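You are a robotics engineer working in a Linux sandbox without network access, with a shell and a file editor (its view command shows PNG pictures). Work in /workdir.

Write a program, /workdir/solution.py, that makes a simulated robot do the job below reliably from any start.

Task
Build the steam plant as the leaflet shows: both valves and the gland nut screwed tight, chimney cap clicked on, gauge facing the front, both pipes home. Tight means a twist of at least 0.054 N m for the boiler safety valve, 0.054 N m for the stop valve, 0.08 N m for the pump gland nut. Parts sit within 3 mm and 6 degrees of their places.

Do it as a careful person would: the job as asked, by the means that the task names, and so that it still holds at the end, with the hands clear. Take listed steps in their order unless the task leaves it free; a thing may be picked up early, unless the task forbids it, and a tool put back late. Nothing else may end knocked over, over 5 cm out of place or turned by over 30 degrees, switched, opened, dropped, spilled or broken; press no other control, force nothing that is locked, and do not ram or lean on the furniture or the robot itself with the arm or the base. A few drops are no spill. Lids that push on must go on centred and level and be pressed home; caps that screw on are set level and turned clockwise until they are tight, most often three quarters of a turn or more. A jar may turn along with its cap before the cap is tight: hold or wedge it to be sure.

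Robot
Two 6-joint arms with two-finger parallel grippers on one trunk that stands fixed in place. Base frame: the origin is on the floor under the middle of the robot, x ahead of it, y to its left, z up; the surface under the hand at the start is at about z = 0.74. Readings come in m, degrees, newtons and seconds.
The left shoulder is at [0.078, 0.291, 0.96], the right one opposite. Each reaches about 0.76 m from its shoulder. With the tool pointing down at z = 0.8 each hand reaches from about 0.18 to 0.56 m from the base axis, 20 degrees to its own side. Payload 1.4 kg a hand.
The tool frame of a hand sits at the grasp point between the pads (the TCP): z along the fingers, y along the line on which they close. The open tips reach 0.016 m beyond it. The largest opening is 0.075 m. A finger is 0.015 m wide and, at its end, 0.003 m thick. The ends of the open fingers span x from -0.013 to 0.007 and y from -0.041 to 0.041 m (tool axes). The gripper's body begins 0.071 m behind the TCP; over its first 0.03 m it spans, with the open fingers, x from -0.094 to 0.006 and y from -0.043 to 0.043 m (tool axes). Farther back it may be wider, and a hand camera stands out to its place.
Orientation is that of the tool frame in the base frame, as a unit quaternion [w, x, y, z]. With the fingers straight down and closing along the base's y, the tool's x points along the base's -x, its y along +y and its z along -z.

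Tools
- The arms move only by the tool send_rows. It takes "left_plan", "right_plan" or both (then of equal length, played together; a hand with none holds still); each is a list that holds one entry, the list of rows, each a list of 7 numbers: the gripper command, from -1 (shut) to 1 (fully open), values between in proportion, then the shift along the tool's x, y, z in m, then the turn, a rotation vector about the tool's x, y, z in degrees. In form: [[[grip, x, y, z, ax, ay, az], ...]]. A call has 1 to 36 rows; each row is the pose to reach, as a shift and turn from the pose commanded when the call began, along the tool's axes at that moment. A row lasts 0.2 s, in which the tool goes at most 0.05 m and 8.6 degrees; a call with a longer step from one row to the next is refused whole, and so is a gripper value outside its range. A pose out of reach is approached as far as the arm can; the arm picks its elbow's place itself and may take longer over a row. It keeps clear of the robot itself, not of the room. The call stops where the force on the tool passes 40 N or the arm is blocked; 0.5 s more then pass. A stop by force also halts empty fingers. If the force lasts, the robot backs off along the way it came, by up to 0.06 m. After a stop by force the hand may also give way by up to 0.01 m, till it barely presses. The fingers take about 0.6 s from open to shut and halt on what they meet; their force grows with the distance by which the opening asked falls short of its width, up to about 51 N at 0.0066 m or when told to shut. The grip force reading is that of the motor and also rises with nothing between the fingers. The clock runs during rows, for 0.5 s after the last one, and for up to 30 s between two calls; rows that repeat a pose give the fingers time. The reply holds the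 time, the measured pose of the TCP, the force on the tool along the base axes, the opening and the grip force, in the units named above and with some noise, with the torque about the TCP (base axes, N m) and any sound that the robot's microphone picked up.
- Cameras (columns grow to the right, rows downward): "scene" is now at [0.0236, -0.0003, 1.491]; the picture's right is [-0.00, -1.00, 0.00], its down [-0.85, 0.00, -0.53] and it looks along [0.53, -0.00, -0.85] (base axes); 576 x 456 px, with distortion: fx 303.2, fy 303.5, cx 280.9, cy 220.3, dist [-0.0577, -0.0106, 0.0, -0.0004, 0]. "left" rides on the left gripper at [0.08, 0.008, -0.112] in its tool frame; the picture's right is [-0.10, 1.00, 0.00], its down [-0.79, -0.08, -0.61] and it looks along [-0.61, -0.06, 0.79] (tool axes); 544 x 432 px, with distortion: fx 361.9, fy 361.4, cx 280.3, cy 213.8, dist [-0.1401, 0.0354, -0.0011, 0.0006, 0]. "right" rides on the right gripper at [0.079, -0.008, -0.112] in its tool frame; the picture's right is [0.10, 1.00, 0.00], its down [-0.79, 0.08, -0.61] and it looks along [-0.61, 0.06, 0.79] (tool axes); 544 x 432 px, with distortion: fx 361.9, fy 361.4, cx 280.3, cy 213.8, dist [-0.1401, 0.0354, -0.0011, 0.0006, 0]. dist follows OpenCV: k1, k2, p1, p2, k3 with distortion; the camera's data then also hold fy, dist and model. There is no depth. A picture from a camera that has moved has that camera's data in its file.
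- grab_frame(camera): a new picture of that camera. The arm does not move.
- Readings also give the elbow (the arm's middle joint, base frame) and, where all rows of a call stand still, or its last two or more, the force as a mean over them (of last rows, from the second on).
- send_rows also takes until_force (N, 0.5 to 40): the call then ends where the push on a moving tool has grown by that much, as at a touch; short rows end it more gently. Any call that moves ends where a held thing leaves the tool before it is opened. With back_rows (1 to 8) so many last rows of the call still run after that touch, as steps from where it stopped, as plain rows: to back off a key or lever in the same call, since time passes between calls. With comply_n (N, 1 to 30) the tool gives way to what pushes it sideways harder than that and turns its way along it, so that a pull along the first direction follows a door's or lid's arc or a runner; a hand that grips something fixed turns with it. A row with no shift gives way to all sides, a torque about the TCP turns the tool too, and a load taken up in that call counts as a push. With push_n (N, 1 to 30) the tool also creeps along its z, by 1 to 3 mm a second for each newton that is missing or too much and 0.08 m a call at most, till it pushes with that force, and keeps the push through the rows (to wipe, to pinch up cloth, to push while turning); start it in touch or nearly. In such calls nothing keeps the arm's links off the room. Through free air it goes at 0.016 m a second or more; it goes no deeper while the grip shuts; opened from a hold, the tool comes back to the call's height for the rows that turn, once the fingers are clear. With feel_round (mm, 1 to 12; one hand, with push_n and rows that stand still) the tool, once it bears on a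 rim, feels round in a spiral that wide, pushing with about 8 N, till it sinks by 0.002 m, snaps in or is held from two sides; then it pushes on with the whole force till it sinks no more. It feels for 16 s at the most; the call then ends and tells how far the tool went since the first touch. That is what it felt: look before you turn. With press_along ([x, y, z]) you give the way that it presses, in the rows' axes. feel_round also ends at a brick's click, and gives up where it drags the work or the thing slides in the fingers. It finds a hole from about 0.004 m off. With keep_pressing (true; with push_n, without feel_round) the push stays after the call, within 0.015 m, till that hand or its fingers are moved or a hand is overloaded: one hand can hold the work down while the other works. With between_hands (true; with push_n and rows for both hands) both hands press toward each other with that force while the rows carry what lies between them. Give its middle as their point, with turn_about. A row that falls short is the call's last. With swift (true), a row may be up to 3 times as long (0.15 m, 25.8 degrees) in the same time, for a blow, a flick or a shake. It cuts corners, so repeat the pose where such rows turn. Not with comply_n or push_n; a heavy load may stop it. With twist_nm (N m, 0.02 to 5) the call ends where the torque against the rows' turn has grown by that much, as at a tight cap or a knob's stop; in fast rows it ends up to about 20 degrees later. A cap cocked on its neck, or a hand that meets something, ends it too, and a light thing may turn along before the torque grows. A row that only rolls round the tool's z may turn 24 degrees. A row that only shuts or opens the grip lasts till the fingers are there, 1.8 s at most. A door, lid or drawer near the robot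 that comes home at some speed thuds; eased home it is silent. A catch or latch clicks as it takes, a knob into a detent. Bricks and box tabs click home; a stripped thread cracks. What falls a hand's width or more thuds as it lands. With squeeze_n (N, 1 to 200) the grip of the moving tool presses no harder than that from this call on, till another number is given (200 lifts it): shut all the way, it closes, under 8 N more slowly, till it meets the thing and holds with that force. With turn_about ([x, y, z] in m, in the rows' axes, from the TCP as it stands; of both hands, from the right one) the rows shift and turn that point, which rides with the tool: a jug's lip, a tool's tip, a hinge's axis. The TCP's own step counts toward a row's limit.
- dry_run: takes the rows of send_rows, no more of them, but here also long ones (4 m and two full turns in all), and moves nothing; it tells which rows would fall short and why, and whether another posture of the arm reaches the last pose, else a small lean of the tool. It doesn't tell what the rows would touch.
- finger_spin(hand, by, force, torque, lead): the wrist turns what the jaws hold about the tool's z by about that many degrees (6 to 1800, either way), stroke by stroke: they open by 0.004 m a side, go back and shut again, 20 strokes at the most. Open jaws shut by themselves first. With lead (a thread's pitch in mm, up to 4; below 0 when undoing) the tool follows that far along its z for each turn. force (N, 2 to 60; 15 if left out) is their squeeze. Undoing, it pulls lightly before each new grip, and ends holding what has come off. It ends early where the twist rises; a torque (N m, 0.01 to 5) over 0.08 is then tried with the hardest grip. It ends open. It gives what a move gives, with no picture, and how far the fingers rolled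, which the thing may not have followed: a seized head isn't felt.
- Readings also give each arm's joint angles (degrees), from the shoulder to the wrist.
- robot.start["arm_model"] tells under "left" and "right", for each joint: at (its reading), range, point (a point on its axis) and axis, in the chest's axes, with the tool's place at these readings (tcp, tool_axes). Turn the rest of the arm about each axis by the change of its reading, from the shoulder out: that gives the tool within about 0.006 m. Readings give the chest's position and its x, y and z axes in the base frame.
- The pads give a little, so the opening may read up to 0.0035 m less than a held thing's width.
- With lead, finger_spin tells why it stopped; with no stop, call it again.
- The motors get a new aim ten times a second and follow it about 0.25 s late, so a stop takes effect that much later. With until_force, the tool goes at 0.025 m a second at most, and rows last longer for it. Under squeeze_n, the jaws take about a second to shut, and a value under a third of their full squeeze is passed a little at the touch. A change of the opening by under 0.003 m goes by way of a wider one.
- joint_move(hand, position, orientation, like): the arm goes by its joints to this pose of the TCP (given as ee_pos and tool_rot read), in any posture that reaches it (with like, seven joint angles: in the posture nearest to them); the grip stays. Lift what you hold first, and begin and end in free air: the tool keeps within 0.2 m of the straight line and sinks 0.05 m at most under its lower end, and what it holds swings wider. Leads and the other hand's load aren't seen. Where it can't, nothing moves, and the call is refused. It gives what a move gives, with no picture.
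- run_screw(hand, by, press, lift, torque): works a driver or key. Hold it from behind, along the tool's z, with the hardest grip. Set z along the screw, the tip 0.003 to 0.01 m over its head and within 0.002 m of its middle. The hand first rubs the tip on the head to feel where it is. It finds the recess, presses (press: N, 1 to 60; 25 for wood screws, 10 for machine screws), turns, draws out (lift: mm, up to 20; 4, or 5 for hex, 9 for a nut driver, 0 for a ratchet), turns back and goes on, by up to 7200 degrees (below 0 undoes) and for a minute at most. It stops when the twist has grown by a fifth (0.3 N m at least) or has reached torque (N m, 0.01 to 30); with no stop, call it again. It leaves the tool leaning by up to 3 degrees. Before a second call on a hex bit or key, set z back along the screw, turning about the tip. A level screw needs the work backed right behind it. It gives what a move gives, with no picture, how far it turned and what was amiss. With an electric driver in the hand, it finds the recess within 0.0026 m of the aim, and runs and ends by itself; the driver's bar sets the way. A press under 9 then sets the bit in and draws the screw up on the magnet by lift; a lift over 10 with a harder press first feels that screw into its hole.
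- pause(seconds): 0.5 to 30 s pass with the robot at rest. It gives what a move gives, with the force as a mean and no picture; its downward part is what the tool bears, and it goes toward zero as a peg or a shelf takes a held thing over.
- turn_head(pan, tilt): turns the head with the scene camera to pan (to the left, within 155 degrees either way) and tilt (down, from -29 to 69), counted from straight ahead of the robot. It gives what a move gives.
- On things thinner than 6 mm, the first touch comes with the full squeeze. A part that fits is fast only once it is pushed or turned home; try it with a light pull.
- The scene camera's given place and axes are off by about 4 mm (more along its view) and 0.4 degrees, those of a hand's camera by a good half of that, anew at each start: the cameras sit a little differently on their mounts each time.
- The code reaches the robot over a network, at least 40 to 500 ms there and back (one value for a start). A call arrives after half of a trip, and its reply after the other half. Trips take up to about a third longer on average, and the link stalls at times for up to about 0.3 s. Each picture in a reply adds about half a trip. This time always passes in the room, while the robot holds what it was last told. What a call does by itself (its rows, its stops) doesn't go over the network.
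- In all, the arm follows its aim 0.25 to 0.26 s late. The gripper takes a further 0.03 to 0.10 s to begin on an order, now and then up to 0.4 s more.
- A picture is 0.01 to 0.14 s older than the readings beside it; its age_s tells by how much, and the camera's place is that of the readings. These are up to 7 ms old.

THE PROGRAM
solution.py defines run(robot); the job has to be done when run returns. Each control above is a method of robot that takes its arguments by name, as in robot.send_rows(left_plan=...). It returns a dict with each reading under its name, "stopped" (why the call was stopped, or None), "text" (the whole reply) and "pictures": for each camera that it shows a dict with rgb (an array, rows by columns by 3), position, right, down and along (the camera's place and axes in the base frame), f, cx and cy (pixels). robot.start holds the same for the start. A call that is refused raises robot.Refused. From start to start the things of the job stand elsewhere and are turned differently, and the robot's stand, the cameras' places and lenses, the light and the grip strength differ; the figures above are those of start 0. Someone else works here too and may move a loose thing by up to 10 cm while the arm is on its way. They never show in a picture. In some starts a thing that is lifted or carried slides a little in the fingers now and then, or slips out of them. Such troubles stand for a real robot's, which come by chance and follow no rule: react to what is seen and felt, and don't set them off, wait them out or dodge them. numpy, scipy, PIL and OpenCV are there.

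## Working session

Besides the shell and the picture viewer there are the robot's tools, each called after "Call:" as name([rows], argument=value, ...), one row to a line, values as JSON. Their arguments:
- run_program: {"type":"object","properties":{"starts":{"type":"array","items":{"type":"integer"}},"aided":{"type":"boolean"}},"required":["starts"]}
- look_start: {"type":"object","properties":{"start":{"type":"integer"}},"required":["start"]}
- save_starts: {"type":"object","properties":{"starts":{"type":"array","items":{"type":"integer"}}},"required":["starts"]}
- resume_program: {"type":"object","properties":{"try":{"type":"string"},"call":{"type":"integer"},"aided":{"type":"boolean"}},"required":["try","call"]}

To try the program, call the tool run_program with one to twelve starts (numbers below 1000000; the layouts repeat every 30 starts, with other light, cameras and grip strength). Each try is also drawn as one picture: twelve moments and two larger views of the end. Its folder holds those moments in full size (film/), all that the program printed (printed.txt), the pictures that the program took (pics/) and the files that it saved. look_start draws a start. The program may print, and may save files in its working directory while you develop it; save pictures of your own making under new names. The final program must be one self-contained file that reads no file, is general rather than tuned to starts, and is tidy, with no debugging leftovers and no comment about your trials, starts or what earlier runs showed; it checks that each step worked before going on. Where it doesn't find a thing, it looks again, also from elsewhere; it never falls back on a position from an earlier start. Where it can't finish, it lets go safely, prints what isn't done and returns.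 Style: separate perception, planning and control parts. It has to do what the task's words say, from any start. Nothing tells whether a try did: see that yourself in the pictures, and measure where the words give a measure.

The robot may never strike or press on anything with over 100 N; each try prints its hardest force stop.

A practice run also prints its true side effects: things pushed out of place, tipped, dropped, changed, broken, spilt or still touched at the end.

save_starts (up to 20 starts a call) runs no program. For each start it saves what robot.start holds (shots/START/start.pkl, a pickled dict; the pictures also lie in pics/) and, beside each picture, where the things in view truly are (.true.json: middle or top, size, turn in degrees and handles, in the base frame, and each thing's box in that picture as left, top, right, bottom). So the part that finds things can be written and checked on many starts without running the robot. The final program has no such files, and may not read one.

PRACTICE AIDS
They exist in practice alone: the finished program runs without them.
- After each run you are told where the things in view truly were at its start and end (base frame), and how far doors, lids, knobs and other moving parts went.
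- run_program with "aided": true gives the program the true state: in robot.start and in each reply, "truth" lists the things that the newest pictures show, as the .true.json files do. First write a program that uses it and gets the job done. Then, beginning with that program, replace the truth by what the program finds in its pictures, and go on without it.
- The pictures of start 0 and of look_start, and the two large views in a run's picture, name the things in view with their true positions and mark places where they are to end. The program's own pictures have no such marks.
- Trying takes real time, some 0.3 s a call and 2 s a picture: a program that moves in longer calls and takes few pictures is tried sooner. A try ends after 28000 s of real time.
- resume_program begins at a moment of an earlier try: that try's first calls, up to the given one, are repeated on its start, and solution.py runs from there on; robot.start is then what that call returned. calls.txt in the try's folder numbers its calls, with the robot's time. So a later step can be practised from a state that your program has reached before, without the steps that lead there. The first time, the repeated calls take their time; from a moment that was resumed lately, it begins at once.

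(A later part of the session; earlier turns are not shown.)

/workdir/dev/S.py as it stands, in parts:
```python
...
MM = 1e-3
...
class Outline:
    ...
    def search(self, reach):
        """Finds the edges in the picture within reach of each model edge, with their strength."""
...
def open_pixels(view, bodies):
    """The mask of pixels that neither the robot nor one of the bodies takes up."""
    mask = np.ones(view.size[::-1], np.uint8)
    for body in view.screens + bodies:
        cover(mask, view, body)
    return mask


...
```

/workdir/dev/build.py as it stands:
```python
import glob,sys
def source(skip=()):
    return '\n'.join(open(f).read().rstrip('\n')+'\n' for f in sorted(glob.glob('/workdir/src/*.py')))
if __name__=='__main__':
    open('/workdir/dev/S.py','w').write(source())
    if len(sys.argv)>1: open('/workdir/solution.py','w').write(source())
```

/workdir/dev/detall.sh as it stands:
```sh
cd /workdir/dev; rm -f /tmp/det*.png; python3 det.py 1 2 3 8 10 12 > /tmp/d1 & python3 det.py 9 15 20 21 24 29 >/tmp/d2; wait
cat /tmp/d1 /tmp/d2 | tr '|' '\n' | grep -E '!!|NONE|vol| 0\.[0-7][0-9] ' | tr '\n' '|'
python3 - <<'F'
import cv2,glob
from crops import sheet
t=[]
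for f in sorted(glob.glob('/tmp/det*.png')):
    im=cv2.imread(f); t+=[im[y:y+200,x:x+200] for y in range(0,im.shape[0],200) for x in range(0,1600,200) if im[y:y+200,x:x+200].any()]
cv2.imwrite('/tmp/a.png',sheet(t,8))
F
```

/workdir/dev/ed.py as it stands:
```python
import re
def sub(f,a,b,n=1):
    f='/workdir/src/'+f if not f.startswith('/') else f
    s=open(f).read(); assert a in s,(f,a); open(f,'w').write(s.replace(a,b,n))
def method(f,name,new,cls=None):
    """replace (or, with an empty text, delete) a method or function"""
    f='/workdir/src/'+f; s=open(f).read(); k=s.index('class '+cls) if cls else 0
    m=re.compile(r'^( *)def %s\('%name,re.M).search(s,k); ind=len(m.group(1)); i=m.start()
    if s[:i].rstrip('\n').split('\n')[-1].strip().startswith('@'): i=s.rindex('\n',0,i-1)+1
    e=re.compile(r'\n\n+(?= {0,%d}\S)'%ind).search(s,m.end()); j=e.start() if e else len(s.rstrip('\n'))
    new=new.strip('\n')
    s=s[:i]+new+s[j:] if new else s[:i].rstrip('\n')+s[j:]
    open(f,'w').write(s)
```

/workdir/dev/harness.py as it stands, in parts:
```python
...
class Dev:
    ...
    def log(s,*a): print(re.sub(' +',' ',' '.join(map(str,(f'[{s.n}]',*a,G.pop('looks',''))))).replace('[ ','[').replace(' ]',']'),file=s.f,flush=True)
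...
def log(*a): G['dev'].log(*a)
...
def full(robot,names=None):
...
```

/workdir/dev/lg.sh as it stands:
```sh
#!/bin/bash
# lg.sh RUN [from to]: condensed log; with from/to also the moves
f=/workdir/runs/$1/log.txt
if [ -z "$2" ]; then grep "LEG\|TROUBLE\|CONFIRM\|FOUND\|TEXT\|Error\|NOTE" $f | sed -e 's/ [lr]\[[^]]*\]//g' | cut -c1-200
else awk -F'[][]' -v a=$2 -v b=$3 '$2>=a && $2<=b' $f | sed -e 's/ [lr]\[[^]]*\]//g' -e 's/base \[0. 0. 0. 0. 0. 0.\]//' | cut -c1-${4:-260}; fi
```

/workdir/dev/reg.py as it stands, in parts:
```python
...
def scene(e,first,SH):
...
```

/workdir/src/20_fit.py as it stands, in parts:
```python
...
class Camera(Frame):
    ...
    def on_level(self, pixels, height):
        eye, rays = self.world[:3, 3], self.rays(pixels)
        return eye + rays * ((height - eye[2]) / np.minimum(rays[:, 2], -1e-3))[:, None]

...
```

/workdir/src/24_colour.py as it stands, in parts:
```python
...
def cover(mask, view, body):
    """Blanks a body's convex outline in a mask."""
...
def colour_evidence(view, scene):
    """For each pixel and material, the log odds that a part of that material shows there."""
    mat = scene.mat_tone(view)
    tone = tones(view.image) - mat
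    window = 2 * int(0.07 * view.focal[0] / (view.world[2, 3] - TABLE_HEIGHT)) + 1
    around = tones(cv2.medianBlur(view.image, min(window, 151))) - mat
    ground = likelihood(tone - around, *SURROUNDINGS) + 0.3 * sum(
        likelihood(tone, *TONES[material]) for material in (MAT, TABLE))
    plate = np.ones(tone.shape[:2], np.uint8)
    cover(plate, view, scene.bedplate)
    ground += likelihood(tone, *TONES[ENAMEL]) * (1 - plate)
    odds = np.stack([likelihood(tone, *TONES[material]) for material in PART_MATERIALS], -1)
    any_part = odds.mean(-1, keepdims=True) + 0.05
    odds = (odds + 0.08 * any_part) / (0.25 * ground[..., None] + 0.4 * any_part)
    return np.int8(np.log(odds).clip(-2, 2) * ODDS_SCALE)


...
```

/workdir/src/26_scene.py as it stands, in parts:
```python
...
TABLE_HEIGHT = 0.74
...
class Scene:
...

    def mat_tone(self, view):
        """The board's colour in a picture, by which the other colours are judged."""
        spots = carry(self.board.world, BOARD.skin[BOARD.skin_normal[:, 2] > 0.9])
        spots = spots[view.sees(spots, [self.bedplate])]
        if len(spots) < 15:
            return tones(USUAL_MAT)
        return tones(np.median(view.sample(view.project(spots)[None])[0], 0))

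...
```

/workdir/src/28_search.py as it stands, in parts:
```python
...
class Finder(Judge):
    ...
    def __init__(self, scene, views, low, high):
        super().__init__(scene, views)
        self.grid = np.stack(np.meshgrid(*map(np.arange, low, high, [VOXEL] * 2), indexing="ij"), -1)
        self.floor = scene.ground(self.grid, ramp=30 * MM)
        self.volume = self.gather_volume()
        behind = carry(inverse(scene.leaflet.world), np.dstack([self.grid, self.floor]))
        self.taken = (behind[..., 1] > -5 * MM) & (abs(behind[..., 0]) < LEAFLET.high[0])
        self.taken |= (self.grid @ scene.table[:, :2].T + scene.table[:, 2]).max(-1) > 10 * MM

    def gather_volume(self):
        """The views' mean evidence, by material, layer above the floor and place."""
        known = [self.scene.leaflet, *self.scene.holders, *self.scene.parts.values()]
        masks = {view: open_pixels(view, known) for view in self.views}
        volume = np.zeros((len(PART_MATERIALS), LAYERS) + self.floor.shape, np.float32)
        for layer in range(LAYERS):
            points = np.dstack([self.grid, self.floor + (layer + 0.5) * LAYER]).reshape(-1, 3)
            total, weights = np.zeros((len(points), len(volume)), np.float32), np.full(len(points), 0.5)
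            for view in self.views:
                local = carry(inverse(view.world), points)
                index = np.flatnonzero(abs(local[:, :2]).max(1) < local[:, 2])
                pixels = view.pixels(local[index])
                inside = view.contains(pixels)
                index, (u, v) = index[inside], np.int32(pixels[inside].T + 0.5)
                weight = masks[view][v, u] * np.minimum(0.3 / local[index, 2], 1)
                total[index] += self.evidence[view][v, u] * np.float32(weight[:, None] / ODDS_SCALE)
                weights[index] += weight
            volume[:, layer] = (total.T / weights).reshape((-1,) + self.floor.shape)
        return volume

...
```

View /tmp/a.png

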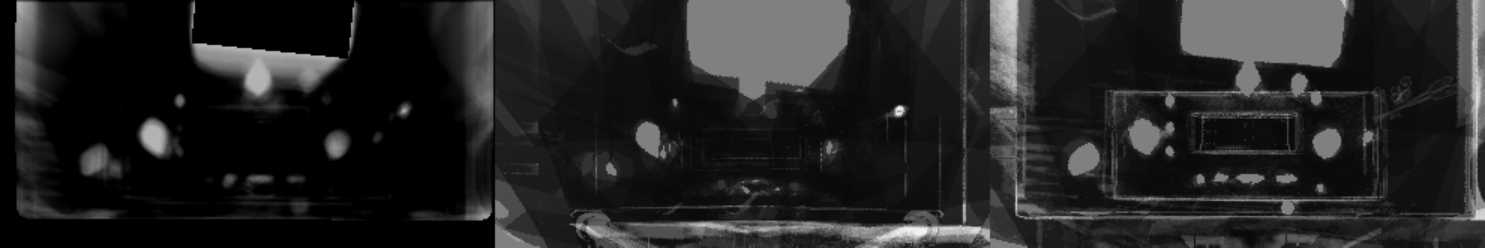

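```bash
cd /workdir/dev; cat > /tmp/e.py <<'EOF'
from ed import *
sub('28_search.py','masks = {view: open_pixels(view, known) for view in self.views}','masks = {view: open_pixels(view, known) * self.scene.table_pixels(view) for view in self.views}')
sub('28_search.py','total, weights = np.zeros((len(points), len(volume)), np.float32), np.full(len(points), 0.5)','total, weights = np.full((len(points), len(volume)), -0.5, np.float32), np.full(len(points), 0.5)')
sub('28_search.py','self.taken |= (self.grid @ scene.table[:, :2].T + scene.table[:, 2]).max(-1) > 10 * MM','self.taken |= scene.off_table(self.grid) > 10 * MM')
sub('26_scene.py','''    def mat_tone(self''','''    def off_table(self, places):
        """How far beyond the table's rim the places lie."""
        return (places[..., :2] @ self.table[:, :2].T + self.table[:, 2]).max(-1)

    def table_pixels(self, view):
        """The mask of pixels that have the table behind them."""
        pixels = np.stack(np.meshgrid(*(np.arange(4, size, 8) for size in view.size)), -1)
        mask = self.off_table(view.on_level(pixels.reshape(-1, 2), TABLE_HEIGHT)) < 10 * MM
        return cv2.resize(np.uint8(mask.reshape(pixels.shape[:2])), tuple(view.size))

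    def mat_tone(self''')
EOF
PYTHONPATH=. python3 /tmp/e.py; python3 build.py; grep -n "def on_level" -A8 ../src/20_fit.py;  grep -n "self.size" ../src/20_fit.py | head -2; python3 resurvey.py 023_start6 ram | head -5; python3 resurvey.py 023_start0 ram | head -5;  bash detall.sh
```

```text
79:    def on_level(self, pixels, height):
80-        eye, rays = self.world[:3, 3], self.rays(pixels)
81-        return eye + rays * ((height - eye[2]) / np.minimum(rays[:, 2], -1e-3))[:, None]
82-
83-    def contains(self, pixels, margin=3):
84-        return ((pixels > margin) & (pixels < self.size - 1 - margin)).all(-1)
85-
86-    def may_show(self, body):
87-        middle = carry(inverse(self.world), body.middle)
53:        self.size = np.array(picture["rgb"].shape[1::-1])
84:        return ((pixels > margin) & (pixels < self.size - 1 - margin)).all(-1)
[1, 1, 1, 1, 1, 1, 1, 1, 1, 1, 1, 1, 1, 1, 1, 1]
[ 0.56 -0.38  0.78] 1.0 (array([ 0.56, -0.38,  0.78]), np.float64(0.95))
[0.28 0.2  0.75] 0.1 (array([0.28, 0.19, 0.75]), np.float64(0.31))
[ 0.3  -0.1   0.75] 0.1 (array([ 0.29, -0.09,  0.77]), np.float64(0.34))
[0.28 0.15 0.75] 0.1 (array([0.28, 0.15, 0.75]), np.float64(0.43))
[1, 1, 1, 1, 1, 0, 1, 1, 1, 1, 1, 1, 1, 1, 1, 1]
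[0.28 0.24 0.75] 0.1 (array([0.29, 0.24, 0.75]), np.float64(0.46))
[0.28 0.21 0.75] 0.1 (array([0.29, 0.21, 0.75]), np.float64(0.4))
[0.28 0.17 0.75] 0.1 (array([0.29, 0.19, 0.75]), np.float64(0.5))
[0.28 0.46 0.75] 0.1 (array([0.29, 0.47, 0.75]), np.float64(0.36))
1 vol 4.0 |2 vol 4.0 |3 vol 3.8 |8 vol 3.7 | ram 0.86 0.7s !!e2.5 t82/85 y0 | gauge 1.00 1.0s !!e2.0 t82/71 y0 |10 vol 3.9 | gauge 0.99 1.2s !!e1.3 t4/0 y-1 |12 vol 3.7 |9 vol 4.0 |15 vol 4.0 | ram NONE |20 vol 4.2 |21 vol 3.8 | tank 0.79 3.8s !!e4.8 t1/0 y-0 | strainer 0.79 1.0s !!e4.9 t89/90 y0 |24 vol 4.2 | ram 0.89 0.8s !!e1.1 t89/85 y0 |29 vol 4.0 |
```

```bash
cd /workdir/dev; cat > /tmp/e.py <<'EOF'
from ed import *
sub('28_search.py','known = [self.scene.leaflet, *self.scene.holders, *self.scene.parts.values()]','known = self.scene.holders + list(self.scene.parts.values())')
sub('26_scene.py','TABLE_HEIGHT)) < 10 * MM\n','TABLE_HEIGHT)) < 0\n        mask |= pixels.reshape(-1, 2)[:, 0] < -1\n')
sub('26_scene.py','        mask |= pixels.reshape(-1, 2)[:, 0] < -1\n','')
EOF
PYTHONPATH=. python3 /tmp/e.py; python3 build.py; python3 resurvey.py 023_start6 ram | head -4; python3 resurvey.py 023_start0 ram | head -8;  bash detall.sh
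```

```text
[1, 1, 1, 1, 1, 1, 1, 1, 1, 1, 1, 1, 1, 1, 1, 1]
[0.74 0.15 0.78] 1.0 (array([0.76, 0.14, 0.78]), np.float64(0.36))
[ 0.78 -0.24  0.78] 1.0 (array([ 0.77, -0.23,  0.78]), np.float64(0.3))
[0.74 0.11 0.78] 1.0 (array([0.76, 0.09, 0.78]), np.float64(0.35))
[1, 1, 1, 1, 1, 0, 1, 1, 1, 1, 1, 1, 1, 1, 1, 1]
[0.74 0.22 0.78] 1.0 (array([0.75, 0.23, 0.78]), np.float64(0.34))
[0.73 0.06 0.78] 1.0 (array([0.73, 0.07, 0.78]), np.float64(0.25))
[0.73 0.06 0.75] 0.1 (array([0.73, 0.04, 0.75]), np.float64(0.59))
[ 0.79 -0.18  0.78] 1.0 (array([ 0.8 , -0.18,  0.79]), np.float64(0.25))
[ 0.72 -0.01  0.75] 0.1 (array([ 0.73, -0.01,  0.75]), np.float64(0.6))
[ 0.72 -0.05  0.78] 1.0 (array([ 0.73, -0.06,  0.78]), np.float64(0.44))
[0.73 0.18 0.78] 1.0 (array([0.74, 0.18, 0.78]), np.float64(0.39))
1 vol 3.9 |2 vol 3.8 |3 vol 3.7 |8 vol 3.7 | ram 0.86 0.8s !!e2.5 t82/85 y0 | gauge 1.00 1.0s !!e2.0 t82/71 y0 |10 vol 3.8 | gauge 0.99 1.2s !!e1.3 t4/0 y-1 |12 vol 3.8 |9 vol 4.0 |15 vol 3.9 |20 vol 3.8 |21 vol 3.8 | tank 0.79 3.7s !!e4.8 t1/0 y-0 | strainer 0.79 1.1s !!e4.9 t89/90 y0 |24 vol 3.8 | ram 0.89 0.8s !!e1.1 t89/85 y0 |29 vol 3.8 |
```

```bash
cd /workdir/dev; cat > /tmp/e.py <<'EOF'
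from ed import *
sub('24_colour.py','''    plate = np.ones(tone.shape[:2], np.uint8)
    cover(plate, view, scene.bedplate)
''','''    plate, paper = np.ones((2,) + tone.shape[:2], np.uint8)
    cover(plate, view, scene.bedplate)
    cover(paper, view, scene.leaflet)
''')
sub('24_colour.py','''    return np.int8(np.log(odds)''','''    for grey in STEEL, MESH, WHITE:
        odds[paper == 0, grey] = odds[paper == 0, grey].clip(max=0.4)
    return np.int8(np.log(odds)''')
EOF
PYTHONPATH=. python3 /tmp/e.py; python3 build.py; python3 resurvey.py 023_start6 ram | head -4; python3 resurvey.py 023_start0 ram | head -6;  bash detall.sh
```

```text
[1, 1, 1, 1, 1, 1, 1, 1, 1, 1, 1, 1, 1, 1, 1, 1]
[ 0.56 -0.38  0.78] 1.0 (array([ 0.56, -0.38,  0.78]), np.float64(0.95))
[0.28 0.2  0.75] 0.1 (array([0.28, 0.21, 0.75]), np.float64(0.43))
[0.28 0.14 0.75] 0.1 (array([0.28, 0.15, 0.75]), np.float64(0.44))
[1, 1, 1, 1, 1, 0, 1, 1, 1, 1, 1, 1, 1, 1, 1, 1]
[0.67 0.02 0.78] 1.0 (array([0.67, 0.02, 0.78]), np.float64(0.9))
[0.28 0.35 0.75] 0.1 (array([0.29, 0.35, 0.75]), np.float64(0.14))
[0.28 0.24 0.75] 0.1 (array([0.29, 0.24, 0.75]), np.float64(0.45))
[0.28 0.3  0.75] 0.1 (array([0.29, 0.32, 0.75]), np.float64(0.17))
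[0.3  0.6  0.78] 1.0 (array([0.28, 0.6 , 0.78]), np.float64(0.07))
1 vol 3.9 |2 vol 4.0 |3 vol 4.1 |8 vol 3.9 | ram 0.86 0.7s !!e2.5 t82/85 y0 | gauge 1.00 0.9s !!e2.0 t82/71 y0 |10 vol 3.6 | gauge 0.99 1.1s !!e1.3 t4/0 y-1 |12 vol 3.9 |9 vol 3.7 |15 vol 3.6 |20 vol 3.8 |21 vol 3.7 | tank 0.79 3.5s !!e4.8 t1/0 y-0 | strainer 0.79 1.0s !!e4.9 t89/90 y0 |24 vol 3.9 | ram 0.89 0.7s !!e1.1 t89/85 y0 |29 vol 3.8 |
```

```bash
cd /workdir; bash dev/lg.sh 023_start12 | grep -A3 "LEG ram" | cut -c1-150; bash dev/lg.sh 023_start12 628 668 230 | grep "measure\|LEG" | sed -e 's/base.*\] r gap/gap/'; bash dev/lg.sh 023_start7 | sed -n '/LEG wide/,$p' | grep -v NOTE | cut -c1-170
```

```text
[632] === LEG ram left final pick 44@-80 put 40@43 width 22 
[667] TROUBLE the ram does not go in TRUE [0.469, 0.059, 0.83] yaw 104.0 tilt 0 z [0.787, 0.873] 
[668] NOTE trouble: the ram does not go in 
[668] === LEG ram left final pick 41@45 put 40@46 width 22 
[686] CONFIRM ram True q 0.73 base q [0.72] [-0.2 0.1 -0.2 -0.2 0.1 -0.] TRUE [0.47, 0.06, 0.83] yaw 104.0 tilt 0 z [0.787, 0.873]
[686] === LEG wide pipe left final pick 10@-90 put 10@-91 width 6 
[712] CONFIRM wide pipe True q 0.77 base q [0.79, 0.87] [0.1 1. 0.9 0.6 -0. 0.5] TRUE [0.469, 0.103, 0.84] yaw -90.0 tilt 0 z [0.81, 0.871]
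[632] === LEG ram left final pick 44@-80 put 40@43 width 22 
[645] measure ram q 0.75 in hand [-0.5 0.2 0.6] [-0.7 1. -0.9] base [-0.3 -0.4 -0. 0.3 -0. 0.9] [0.79] l gap 22.3 F[-2. 3. -1.] off[1.2 -2.2 64.5] rot[-0.8 -0.9 0.] TRUE [0.469, 0.057, 0.893] yaw 104.0 tilt 2 z [0.85, 0.937]
[651] measure ram q 0.78 in hand [-0. -0. -0.] [-0.1 -0.6 -0.2] base [0. -0.1 -0.2 -0.7 -0.2 -0.3] [0.79] l gap 22.3 F[-1. 2. 3.] off[-0.1 -0.6 1.6] rot[-0.4 -0.2 0.2] TRUE [0.469, 0.06, 0.83] yaw 104.0 tilt 1 z [0.787, 0.873]
[653] measure ram q 0.79 in hand [0. -0. -0.1] [-0.1 -0. -0.1] base [-0.1 0.1 -0. 0.2 -0. 0.] [0.78] l gap 22.3 F[2. -1. 5.] off[0.1 -0.6 1.7] rot[0. 0.2 -0.1] TRUE [0.47, 0.059, 0.83] yaw 104.0 tilt 0 z [0.787, 0.873]
[655] measure ram q 0.78 in hand [0.1 -0. -0.] [-0.1 -0.1 -0.1] base [0. -0. -0.1 -0.2 -0. -0.1] [0.77] l gap 22.3 F[-1. 2. 4.] off[0. -0.6 1.8] rot[-0.2 -0.3 -0.] TRUE [0.469, 0.06, 0.83] yaw 104.0 tilt 0 z [0.787, 0.873]
[657] measure ram q 0.78 in hand [0. -0. -0.1] [-0. -0.2 -0.1] base [-0. 0. 0.1 0.2 0.2 -0.] [0.8] l gap 22.3 F[-0. 1. 5.] off[-0. -0.7 1.8] rot[-0.2 0.3 -0.1] TRUE [0.47, 0.06, 0.83] yaw 104.0 tilt 0 z [0.787, 0.873]
[659] measure ram q 0.78 in hand [0.1 0. 0.] [-0.1 0. -0.1] base [-0.1 -0. -0. -0.1 -0.1 0.] [0.77] l gap 22.3 F[0. 0. 4.] off[0.3 -0.7 1.8] rot[-0. -0.1 -0.1] TRUE [0.47, 0.06, 0.83] yaw 104.0 tilt 0 z [0.787, 0.873]
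[661] measure ram q 0.79 in hand [0. -0. -0.] [0. -0.4 0.1] base [0.1 0. 0.1 0.2 0. -0.2] [0.8] l gap 22.3 F[-1. 1. 3.] off[-0.2 -0.8 1.8] rot[-0.2 0.4 -0.3] TRUE [0.469, 0.06, 0.83] yaw 104.0 tilt 0 z [0.787, 0.873]
[663] measure ram q 0.79 in hand [0. 0. 0.1] [0. -0.2 0.] base [0. -0.1 0.1 -0.1 0.1 0.] [0.78] l gap 22.3 F[2. -3. 6.] off[-0.1 -0.9 1.7] rot[-0.3 0.1 -0.1] TRUE [0.469, 0.06, 0.83] yaw 104.0 tilt 0 z [0.787, 0.873]
[665] measure ram q 0.78 in hand [0. -0. 0.1] [0. -0.3 0.] base [-0. 0. 0. 0. -0. 0.] [0.76] l gap 22.3 F[-0. 1. 4.] off[-0.4 -1.1 1.7] rot[-0.4 0.2 -0.2] TRUE [0.469, 0.06, 0.83] yaw 104.0 tilt 0 z [0.787, 0.873]
[667] measure ram q 0.79 in hand [0. 0. 0.1] [-0. 0.1 -0.] base [0. 0. -0. -0.1 -0.1 0.1] [0.78] l gap 22.3 F[-1. 1. 5.] off[0.2 -0.9 1.6] rot[0.1 -0.1 -0.5] TRUE [0.469, 0.059, 0.83] yaw 104.0 tilt 0 z [0.787, 0.873]
[668] === LEG ram left final pick 41@45 put 40@46 width 22 
[668] === LEG wide pipe left final pick 10@-89 put 10@-90 width 6 
[684] TROUBLE no clear path for the left arm TRUE [0.335, 0.005, 0.808] yaw -91.0 tilt 1 z [0.777, 0.838] 
[684] === LEG wide pipe left final pick 9@-89 put 10@-90 width 6 
[686] TROUBLE no clear path for the left arm TRUE [0.335, 0.005, 0.808] yaw -91.0 tilt 1 z [0.777, 0.839] 
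[686] === LEG wide pipe left [0.33 0.01 0.75] pick 9@-89 put 10@-90 width 6 
[722] TROUBLE the wide pipe does not go in TRUE [0.335, 0.005, 0.783] yaw -90.0 tilt 0 z [0.752, 0.813] 
[723] === LEG wide pipe left final pick 10@-100 put 11@-100 width 6 
[725] TROUBLE no clear path for the left arm TRUE [0.335, 0.004, 0.805] yaw -90.0 tilt 0 z [0.775, 0.836] 
[725] === LEG wide pipe left [0.33 0.01 0.75] pick 10@-100 put 11@-100 width 6 
[741] === LEG wide pipe left final pick 32@-19 put 31@-20 width 6 
[787] TROUBLE the wide pipe does not go in TRUE [0.47, 0.053, 0.841] yaw -89.0 tilt 1 z [0.81, 0.872] 
[788] === LEG wide pipe left final pick 34@-15 put 34@-14 width 6 
[808] CONFIRM wide pipe True q 0.78 base q [0.71, 0.84] [0. 0.3 0.8 -0.3 0.2 -1.9] TRUE [0.47, 0.053, 0.84] yaw -92.0 tilt 0 z [0.81, 0.871]
[808] === LEG narrow pipe left final pick 15@-0 put 15@-0 width 6 
[843] TROUBLE the narrow pipe does not go in TRUE [0.469, -0.027, 0.835] yaw -91.0 tilt 2 z [0.81, 0.86] 
[844] === LEG narrow pipe left final pick 17@-8 put 17@-10 width 6 
[869] TROUBLE the narrow pipe does not go in TRUE [0.47, -0.027, 0.835] yaw -91.0 tilt 3 z [0.81, 0.861] 
[870] === LEG narrow pipe left [0.33 -0.08 0.75] pick 16@-15 put 16@-19 width 6 
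[885] === LEG narrow pipe right final pick 10@88 put 10@90 width 6 
[909] TROUBLE the right arm does not reach TRUE [0.472, -0.023, 0.855] yaw -91.0 tilt 2 z [0.83, 0.879] 
[910] === LEG narrow pipe right [0.33 -0.08 0.75] pick 10@70 put 4@-60 width 6 
[935] TROUBLE the narrow pipe does not go in TRUE [0.335, -0.087, 0.78] yaw -90.0 tilt 9 z [0.752, 0.808] 
[936] === LEG narrow pipe right [0.33 -0.08 0.75] pick 2@-10 put 2@-18 width 6 
[961] TROUBLE the narrow pipe does not go in TRUE [0.335, -0.088, 0.778] yaw -90.0 tilt 5 z [0.752, 0.805] 
[962] === LEG narrow pipe right final pick 4@62 put 4@66 width 6 
[988] TROUBLE the narrow pipe does not go in TRUE [0.47, -0.027, 0.835] yaw -89.0 tilt 3 z [0.81, 0.861] 
[989] === LEG narrow pipe right final pick 5@76 put 5@75 width 6 
[1007] CONFIRM narrow pipe True q 0.77 base q [0.81, 0.86] [0.2 -1. 0.5 0.1 -0.2 1.3] TRUE [0.47, -0.028, 0.834] yaw -89.0 tilt 0 z [0.81, 0.859]
```

```bash
cd /workdir/dev; cat > seats.py <<'EOF'
import re,glob,sys,numpy as np,collections
np.set_printoptions(precision=1,suppress=True)
D=collections.defaultdict(list)
for a in sys.argv[1:]:
  for f in glob.glob(f'/workdir/runs/{a}/log.txt'):
    for l in open(f):
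        m=re.search(r'CONFIRM (.*) True q (\S+) base q \[.*?\] \[(.*?)\] TRUE.* z \[(\S+),',l)
        if m: D[m[1]].append([*map(float,m[3].split()),float(m[2])*100,float(m[4])*1000])
for k,v in D.items(): v=np.array(v); print(f'{k:13}',len(v),np.median(v,0),v.std(0)[:3],'max z',v[:,2].max(),v[:,7].max(),'min q',v[:,6].min())
EOF
python3 seats.py '02[0-3]_*'; cd ..; bash dev/lg.sh 023_start7 808 869 250 | grep "measure\|LEG" | sed -e 's/base.*\] [lr] gap/gap/' -e 's/TRUE.*yaw/yaw/' | head -16;  bash dev/lg.sh 023_start7 433 454 250 | grep "measure\|TROU\|sight" | sed -e 's/base.*\] [lr] gap/gap/' 
```

```text
burner        8 [  0.2   0.2   0.5   0.7  -0.3   0.   78.  757. ] [0.3 0.3 0.4] max z 1.1 757.0 min q 74.0
firebox       10 [ -0.2   0.2  -0.1   0.1   0.2  -0.1  78.  757. ] [0.2 0.5 0.1] max z -0.1 757.0 min q 43.0
boiler        10 [  0.1   0.3   0.5  -0.1  -0.1  -0.2  69.5 802. ] [0.4 0.3 0.2] max z 0.9 802.0 min q 65.0
safety valve  9 [  0.    0.1  -0.2   0.    0.5   0.   74.  893. ] [0.2 0.1 0.1] max z -0.1 893.0 min q 71.0
stop valve    9 [  0.2   0.1  -0.9  -0.3  -0.2   0.   76.  893. ] [0.2 0.3 0.2] max z -0.5 893.0 min q 74.0
gauge         9 [ -0.1  -0.2   0.2   0.1   0.1   0.6  75.  870. ] [0.5 0.3 0.4] max z 1.3 870.0 min q 73.0
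chimney       9 [  0.1  -0.7  -0.3  -0.7   0.2   0.   85.  890. ] [0.3 0.2 0.1] max z -0.1 890.0 min q 79.0
cap           9 [  0.3   0.    0.   -1.   -0.3   0.   75.  956. ] [0.1 0.2 0.3] max z 0.8 956.0 min q 73.0
tank          10 [  0.1   0.   -0.3  -0.2   0.    0.1  76.5 757. ] [0.3 0.2 0.2] max z -0.0 757.0 min q 71.0
pump          11 [ -0.1  -0.2   0.    0.    0.   -0.3  74.  757. ] [0.5 0.2 0.3] max z 0.8 757.0 min q 71.0
gland nut     6 [  0.    0.1   0.3  -0.1  -0.1   0.   81.5 823. ] [0.2 0.3 0.3] max z 0.8 823.0 min q 78.0
wide pipe     9 [  0.1   0.2   0.8   0.    0.2  -0.1  77.  810. ] [0.4 0.4 0.4] max z 1.0 810.0 min q 71.0
strainer      7 [ -0.5   0.6   0.    1.3   0.4   0.   76.  761. ] [0.6 0.3 0.4] max z 1.0 761.0 min q 73.0
lid           7 [ -0.2   0.1   0.9  -0.1   0.1   0.   78.  808. ] [0.3 0.4 0.4] max z 1.2 808.0 min q 70.0
ram           3 [  0.2  -0.1  -0.2  -0.2   0.1   0.   77.  787. ] [0.2 0.1 0.2] max z 0.3 787.0 min q 73.0
narrow pipe   6 [  0.1   0.4  -0.3   0.9   0.2   0.3  72.5 810. ] [0.7 0.9 0.5] max z 0.5 810.0 min q 66.0
[808] === LEG narrow pipe left final pick 15@-0 put 15@-0 width 6 
[821] measure narrow pipe q 0.64 in hand [0.1 0.8 -0.6] [0.8 2.4 -0.8]  [0.76] l gap 4.8 F[-2. 3. -1.] off[-0.2 1.7 22.6] rot[2.3 1. 1.4] yaw -89.0 tilt 1 z [0.831, 0.88]
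[827] measure narrow pipe q 0.50 in hand [-0.3 0. -0.2] [0. -0.3 0.2]  [0.7] l gap 4.8 F[1. -1. 5.] off[-1.4 1. 1.7] rot[-0.2 0.1 -0.4] yaw -91.0 tilt 2 z [0.81, 0.86]
[829] measure narrow pipe q 0.51 in hand [-0.1 -0. -0.2] [-0.1 0.2 -0.1]  [0.69] l gap 4.8 F[0. -1. 6.] off[-1.2 1. 1.6] rot[0.2 -0.2 -0.2] yaw -91.0 tilt 2 z [0.81, 0.86]
[831] measure narrow pipe q 0.51 in hand [-0.1 0.1 -0.1] [0.4 -0.1 0.3]  [0.7] l gap 4.8 F[1. -0. 5.] off[-1.8 0.6 1.7] rot[0.2 0.4 -0.5] yaw -91.0 tilt 1 z [0.81, 0.86]
[833] measure narrow pipe q 0.49 in hand [0. -0. -0.1] [-0.2 0.3 -0.2]  [0.69] l gap 4.8 F[2. -2. 6.] off[-1.4 1.1 1.8] rot[0.4 -0.3 0.1] yaw -90.0 tilt 2 z [0.81, 0.86]
[835] measure narrow pipe q 0.49 in hand [-0. 0. 0.] [0.3 -0.3 0.2]  [0.68] l gap 4.8 F[-1. 0. 4.] off[-1.8 0.7 1.8] rot[0.1 0.1 -0.6] yaw -91.0 tilt 2 z [0.81, 0.86]
[837] measure narrow pipe q 0.47 in hand [0. 0.1 0.] [0.2 -0.1 0.1]  [0.7] l gap 4.8 F[2. -3. 5.] off[-1.8 0.9 1.6] rot[0.3 0.3 -0.6] yaw -91.0 tilt 1 z [0.81, 0.86]
[839] measure narrow pipe q 0.47 in hand [0. 0. 0.] [0.1 0.1 -0.2]  [0.67] l gap 4.8 F[3. -3. 7.] off[-2.1 0.6 1.8] rot[0.1 0.2 -0.1] yaw -90.0 tilt 2 z [0.81, 0.86]
[841] measure narrow pipe q 0.49 in hand [0. 0. -0.] [0. 0. -0.1]  [0.69] l gap 4.8 F[4. -4. 7.] off[-2. 0.7 1.8] rot[0.1 0.1 -0.4] yaw -91.0 tilt 2 z [0.81, 0.86]
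[843] measure narrow pipe q 0.48 in hand [0.1 -0. -0.1] [-0.3 0.5 -0.3]  [0.69] l gap 4.8 F[-2. 3. 4.] off[-1.7 1. 2.1] rot[0.4 -0.5 0.3] yaw -91.0 tilt 2 z [0.81, 0.86]
[844] === LEG narrow pipe left final pick 17@-8 put 17@-10 width 6 
[847] measure narrow pipe q 0.58 in hand [0.4 -0.1 0.4] [-1. -0.4 0.]  [0.79] l gap 4.8 F[-4. 3. -1.] off[-1.2 -1.4 23.9] rot[-0.4 -1.2 -0.3] yaw -91.0 tilt 2 z [0.831, 0.882]
[853] measure narrow pipe q 0.54 in hand [-0.2 0. -0.2] [0.5 -0. 0.4]  [0.7] l gap 4.8 F[-2. -1. 4.] off[-1.2 1.2 1.6] rot[-0. 0.8 -0.9] yaw -91.0 tilt 1 z [0.81, 0.86]
[855] measure narrow pipe q 0.57 in hand [-0. -0. -0.2] [0. 0.3 0.1]  [0.72] l gap 4.8 F[-1. 2. 3.] off[-1.2 1.2 2.] rot[0.9 0.3 0.] yaw -90.0 tilt 1 z [0.81, 0.86]
[857] measure narrow pipe q 0.53 in hand [-0. -0. -0.3] [-0.3 0.6 -0.2]  [0.7] l gap 4.8 F[0. -0. 7.] off[-0.9 1.5 2.2] rot[0.9 -0.3 0.2] yaw -90.0 tilt 1 z [0.81, 0.86]
[435] sight strainer q 1.01 moved [0.2 0.3 -0.1]
[437] sight strainer q 0.93 moved [0.5 -0.4 -1.2] UNREGISTERED
[449] measure strainer q 0.59 in hand [-4.9 0.6 7.2] [0.4 -5. -0.7] gap 16.6 F[-2. -1. -0.] off[10.4 -4.4 63.9] rot[-2. -4.8 0.7] TRUE [0.469, -0.079, 0.853] yaw 159.0 tilt 1 z [0.83, 0.875]
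[449] TROUBLE the strainer has shifted in the jaws TRUE [0.469, -0.079, 0.853] yaw 159.0 tilt 1 z [0.83, 0.875] 
[454] measure strainer q 0.60 in hand [4. -0.2 -8.3] [-0.5 5.1 0.7] base r gap 16.6 F[2. 3. -0.] off[-4.7 -10. 17.5] rot[-4.3 3.2 -1.] TRUE [0.301, 0.131, 0.789] yaw -127.0 tilt 5 z [0.766, 0.812]
[454] TROUBLE the strainer has shifted in the jaws TRUE [0.301, 0.131, 0.789] yaw -127.0 tilt 5 z [0.766, 0.812] 
```

```bash
cd /workdir/runs/023_start7/m; python3 -c "
import cv2,numpy as np,glob
a=[cv2.imread(f) for f in ['449_strainer.jpg','454_strainer.jpg','843_narrow_pipe.jpg']]
print([x.shape for x in a])
cv2.imwrite('/tmp/a.png',np.hstack([a[0][:260,260:780],a[1][:260,:260],a[2][:260,260:1040]]))"
```

```text
[(260, 1040, 3), (260, 520, 3), (520, 1560, 3)]
```

View /tmp/a.png

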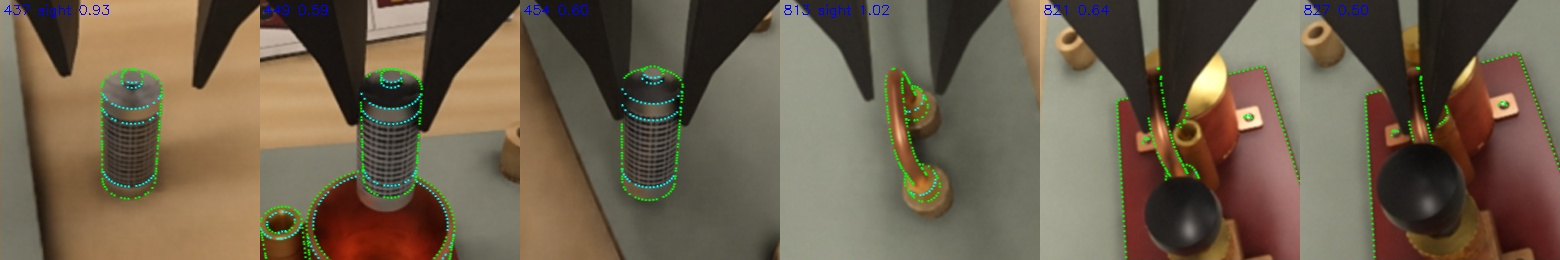

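```bash
cd /workdir; cat src/20_fit.py
```

```text
# =============================================================================
# Perception: fitting poses to picture edges
# =============================================================================

def information(position, angle):
    """Inverse covariance of a pose from standard deviations, single or by axis."""
    spread = np.r_[np.broadcast_to(position, 3), np.broadcast_to(angle, 3)]
    return np.diag(spread ** -2.0)


class Frame:
    """A pose relative to a parent frame. With a prior it is free to move in a fit."""

    def __init__(self, local, parent=None):
        self.local, self.parent = np.array(local), parent
        self.prior = self.info = None

    @property
    def world(self):
        return self.local if self.parent is None else self.parent.world @ self.local

    def chain(self):
        return [self] + (self.parent.chain() if self.parent else [])

    def loosen(self, info, prior=None):
        self.prior, self.info = (self.local.copy() if prior is None else prior), info
        return self

    def loosen_about(self, point, info):
        """Frees the frame with a prior on its motion at a point, all in the parent's axes."""
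        rot = self.local[:3, :3]
        motion = np.kron(np.eye(2), rot)
        motion[:3, 3:] = cross(np.eye(3), point - self.local[:3, 3]).T @ rot
        return self.loosen(motion.T @ info @ motion)


class Body(Frame):
    def __init__(self, name, shape, local, parent=None):
        super().__init__(local, parent)
        self.name, self.shape = name, shape

    @property
    def middle(self):
        return carry(self.world, self.shape.middle)


class Camera(Frame):
    """A lens with its pose (x right, y down, z along the view) and the robot's parts before it."""

    def __init__(self, picture, local, parent=None):
        super().__init__(local, parent)
        self.size = np.array(picture["rgb"].shape[1::-1])
        self.focal = np.array([picture["f"], picture.get("fy", picture["f"])])
        self.centre = np.array([picture["cx"], picture["cy"]])
        self.lens = np.array(picture.get("dist", np.zeros(5)), float)
        self.screens = []

    def pixels(self, points):
        """Picture positions of points given in the camera's frame."""
        flat = points[..., :2] / np.maximum(points[..., 2:], 1e-3)
        x, y = flat[..., 0], flat[..., 1]
        k1, k2, p1, p2, _ = self.lens
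        r2 = np.minimum(x * x + y * y, 2.0)
        gain = 1 + r2 * (k1 + k2 * r2)
        bent = np.stack([x * gain + 2 * p1 * x * y + p2 * (r2 + 2 * x * x),
                         y * gain + 2 * p2 * x * y + p1 * (r2 + 2 * y * y)], -1)
        return bent * self.focal + self.centre

    def project(self, points):
        return self.pixels(carry(inverse(self.world), points))

    def rays(self, pixels):
        matrix = np.array([[self.focal[0], 0, self.centre[0]], [0, self.focal[1], self.centre[1]],
                           [0, 0, 1]])
        flat = cv2.undistortPoints(np.float64(pixels).reshape(-1, 1, 2), matrix, self.lens)[:, 0]
        return unit(np.c_[flat, np.ones(len(flat))]) @ self.world[:3, :3].T

    def on_level(self, pixels, height):
        eye, rays = self.world[:3, 3], self.rays(pixels)
        return eye + rays * ((height - eye[2]) / np.minimum(rays[:, 2], -1e-3))[:, None]

    def contains(self, pixels, margin=3):
        return ((pixels > margin) & (pixels < self.size - 1 - margin)).all(-1)

    def may_show(self, body):
        middle = carry(inverse(self.world), body.middle)
        near = body.shape.radius / np.linalg.norm(middle)
        return near > 0.5 or middle[2] > 0 and self.contains(self.pixels(middle), -near * self.focal[0])

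    def sees(self, points, bodies):
        """Which world points are in the picture and hidden by none of the bodies."""
        local = carry(inverse(self.world), points)
        seen = (local[:, 2] > 0.03) & self.contains(self.pixels(local))
        for body in list(bodies) + self.screens:
            if not seen.any():
                break
            to_body = inverse(body.world)
            index = np.flatnonzero(seen)
            seen[index] = ~body.shape.hides(carry(to_body, points[index]),
                                            carry(to_body, self.world[:3, 3]))
        return seen


class View(Camera):
    """A camera with the picture that it took."""

    def __init__(self, picture, local, parent=None):
        super().__init__(picture, local, parent)
        self.image = cv2.GaussianBlur(np.uint8(picture["rgb"]), (0, 0), 0.6)
        self.grain = abs(np.diff(np.float32(self.image[::3]), axis=1)).clip(max=4).mean() + 0.3
        self.learn = lambda before, correction, after: None
        self.forget()

    def forget(self):
        """Drops the maps derived from the picture, which take much memory."""
        self._edge_maps = {}

    def sample(self, pixels):
        grid = np.float32(pixels).reshape(-1, pixels.shape[-2], 2)
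        values = cv2.remap(self.image, grid, None, cv2.INTER_LINEAR, borderMode=cv2.BORDER_REPLICATE)
        return np.float32(values).reshape(pixels.shape[:-1] + (3,))

    def edge_maps(self, blur):
        """For each of a few directions, how near a picture edge across that direction lies."""
        if blur not in self._edge_maps:
            colour = self.image @ COLOUR_AXES
            dx, dy = (cv2.Sobel(colour, cv2.CV_32F, *d) / 8 for d in ((1, 0), (0, 1)))
            xx, yy, xy = dot(dx, dx), dot(dy, dy), dot(dx, dy)
            angle, size = 0.5 * np.arctan2(2 * xy, xx - yy), np.sqrt(xx + yy)
            ratio = size / (2.0 * self.grain + 0.035 * colour[..., 0])
            crest = (size / (cv2.dilate(size, np.ones((3, 3))) + 1e-6)) ** 4
            strength = crest * ratio ** 3 / (1 + ratio ** 3)
            maps = []
            for direction in np.arange(DIRECTIONS) * np.pi / DIRECTIONS:
                layer = np.float32(strength * np.cos(angle - direction) ** 10)
                near = np.minimum(cv2.GaussianBlur(layer, (0, 0), blur) * 1.6 * blur, 1)
                maps.append(near - 0.6 * cv2.blur(near, (int(8 * blur) + 1,) * 2))
            self._edge_maps[blur] = np.pad(np.float32(maps), [(0, 0)] + [(MAP_MARGIN,) * 2] * 2)
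        return self._edge_maps[blur]


COLOUR_AXES = np.float32([[0.33, 0.34, 0.33], [0.9, -0.9, 0], [0.4, 0.4, -0.8]]).T
PROFILE_STEP = 0.5
DIRECTIONS = 8
MAP_MARGIN = 80


class Outline:
    """The visible edges of one body in one view, and their matches in the picture."""

    def __init__(self, view, body, others=(), spacing=2.0):
        self.view, self.body = view, body
        world = body.world
        eye = carry(inverse(world), view.world[:3, 3])
        points, tangent, normal, weight, rim = body.shape.outline(eye)
        index = np.flatnonzero(weight > 0)
        cell = np.c_[view.project(carry(world, points[index])) // spacing,
                     np.linalg.norm(points[index] - eye, axis=1) // (4 * MM)].astype(np.int64)
        order = np.argsort(-weight[index], kind="stable")
        keys = (cell @ [1 << 40, 1 << 20, 1])[order]
        index = index[order[np.unique(keys, return_index=True)[1]]]
        probes = points[index] + 0.25 * MM * normal[index] + MM * unit(eye - points[index])
        self.index = index[view.sees(carry(world, probes), {body, *others})]
        self.points, self.tangent = points[self.index], tangent[self.index]
        self.normal, self.weight, self.rim = normal[self.index], weight[self.index], rim[self.index]

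    def __len__(self):
        return len(self.points)

    def place(self):
        """Projects the edges: their pixels and the directions across them, outward."""
        to_camera = inverse(self.view.world) @ self.body.world
        self.camera_points = carry(to_camera, self.points)
        self.pixels = self.view.pixels(self.camera_points)
        along, out = (self.view.pixels(self.camera_points + 1e-4 * v @ to_camera[:3, :3].T)
                      - self.pixels for v in (self.tangent, self.normal))
        self.along = unit(along)
        self.across = self.along[:, ::-1] * [1, -1]
        self.across *= np.where(dot(self.across, out) < 0, -1, 1)[:, None]

    def search(self, reach):
        """Finds the edges in the picture within reach of each model edge, with their strength."""
        self.place()
        steps = np.arange(-reach - 2, reach + 2.01, PROFILE_STEP)
        line = self.pixels[:, None] + self.across[:, None] * steps[:, None]
        colour = sum(self.view.sample(line + side * self.along[:, None]) for side in (-1, 0, 1)) / 3
        colour = colour @ COLOUR_AXES
        change = np.linalg.norm(colour[:, 3:] - colour[:, :-3], axis=2) / 1.5
        light = (colour[:, 3:, 0] + colour[:, :-3, 0]) / 2
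        left, mid, right = change[:, :-2], change[:, 1:-1], change[:, 2:]
        peak = (mid > left) & (mid >= right)
        centre = (steps[3:] + steps[:-3])[1:-1] / 2
        self.offsets = centre + PROFILE_STEP * 0.5 * (left - right) / np.minimum(
            left - 2 * mid + right, -1e-6) * peak
        ratio = mid / (2.0 * self.view.grain + 0.035 * light[:, 1:-1])
        self.strength = peak * ratio ** 3 / (1 + ratio ** 3) * (1 + 0.25 * np.log1p(ratio))
        self.anchor, self.direction = self.pixels, self.across

    def match(self, spread):
        """Soft assignment: the miss of each edge in pixels, and how much it counts."""
        self.place()
        miss = self.offsets - dot(self.pixels - self.anchor, self.direction)[:, None]
        chance = self.strength * np.exp(-0.5 * (miss / spread) ** 2)
        total = chance.sum(1) + 1e-9
        mean = (chance * miss).sum(1) / total
        scatter = np.maximum((chance * miss ** 2).sum(1) / total - mean ** 2, 0)
        return mean, self.weight * total / (total + 0.2) / (1 + 2 * scatter / spread ** 2)

    def gradient(self):
        """How each edge's pixel offset changes as its point moves in the world."""
        point = self.camera_points
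        flat = point[:, :2] / point[:, 2:]
        r2 = dot(flat, flat)[:, None]
        k1, k2 = self.view.lens[:2]
        across = self.direction * self.view.focal
        across = (across * (1 + r2 * (k1 + k2 * r2))
                  + 2 * (k1 + 2 * k2 * r2) * flat * dot(flat, across)[:, None])
        return (np.c_[across, -dot(across, flat)] / point[:, 2:]) @ self.view.world[:3, :3].T

    def slide(self, reach, blur):
        """Summed edge evidence for every shift of the whole outline by up to reach pixels."""
        self.place()
        maps, side = self.view.edge_maps(blur), 2 * reach + 1
        bins = np.round(np.arctan2(self.across[:, 1], self.across[:, 0]) / np.pi * DIRECTIONS)
        corners = np.round(self.pixels.clip(0, self.view.size - 1)).astype(int) + MAP_MARGIN - reach
        score = np.zeros((side, side), np.float32)
        for (u, v), layer, weight in zip(corners, bins.astype(int) % DIRECTIONS, self.weight):
            score += maps[layer, v:v + side, u:u + side] * np.float32(weight)
        return score

    def support(self, spread=0.9):
        """The share of the edges that the picture bears out."""
        if len(self) < 5:
            return 0.0
        self.search(2)
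        found = np.minimum(self.strength, 1) * np.exp(-0.5 * (self.offsets / spread) ** 2)
        return float(np.average(found.max(1), weights=self.weight ** 2))


EDGE_NOISE = 1.2


def normal_equations(outlines, free, spread):
    count = 6 * len(free)
    matrix, vector = np.zeros((count, count)), np.zeros(count)
    for outline in outlines:
        miss, weight = outline.match(spread)
        gradient, world = outline.gradient(), carry(outline.body.world, outline.points)
        jacobian = np.zeros((len(miss), count))
        moved, watching = outline.body.chain(), outline.view.chain()
        for i, frame in enumerate(free):
            sign = (frame in moved) - (frame in watching)
            if sign:
                place = frame.world
                local = gradient @ place[:3, :3]
                jacobian[:, 6 * i:6 * i + 6] = sign * np.c_[
                    local, cross(carry(inverse(place), world), local)]
        weighted = jacobian.T * (weight / (EDGE_NOISE ** 2 + spread ** 2))
        matrix += weighted @ jacobian
        vector += weighted @ miss
    for i, frame in enumerate(free):
        block = slice(6 * i, 6 * i + 6)
        matrix[block, block] += frame.info
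        vector[block] -= frame.info @ twist_between(frame.prior, frame.local)
    return matrix, vector


def fit(pairs, free, others=(), spreads=(4, 2, 1, 0.7), rounds=4):
    """Moves the free frames till the bodies' edges meet the pictures' edges.

    Returns the outlines by (view, body) and each free frame's covariance."""
    matrix, outlines = np.eye(6 * len(free)), {}
    for stage, spread in enumerate(spreads):
        if stage in (0, len(spreads) - 2):
            outlines = {pair: Outline(*pair, others) for pair in pairs}
        seen = [outline for outline in outlines.values() if len(outline) > 4]
        for outline in seen:
            outline.search(np.ceil(2.5 * spread + 1))
        for _ in range(rounds):
            matrix, vector = normal_equations(seen, free, spread)
            step = np.linalg.solve(matrix, vector).reshape(-1, 6)
            for frame, twist in zip(free, step):
                frame.local = frame.local @ twist_to_pose(1.3 * twist)
    covariance = np.linalg.inv(matrix)
    return outlines, [covariance[6 * i:6 * i + 6, 6 * i:6 * i + 6] for i in range(len(free))]


def best_shift(score):
    row, column = np.unravel_index(score.argmax(), score.shape)
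    return np.array([column, row]) - len(score) // 2
```

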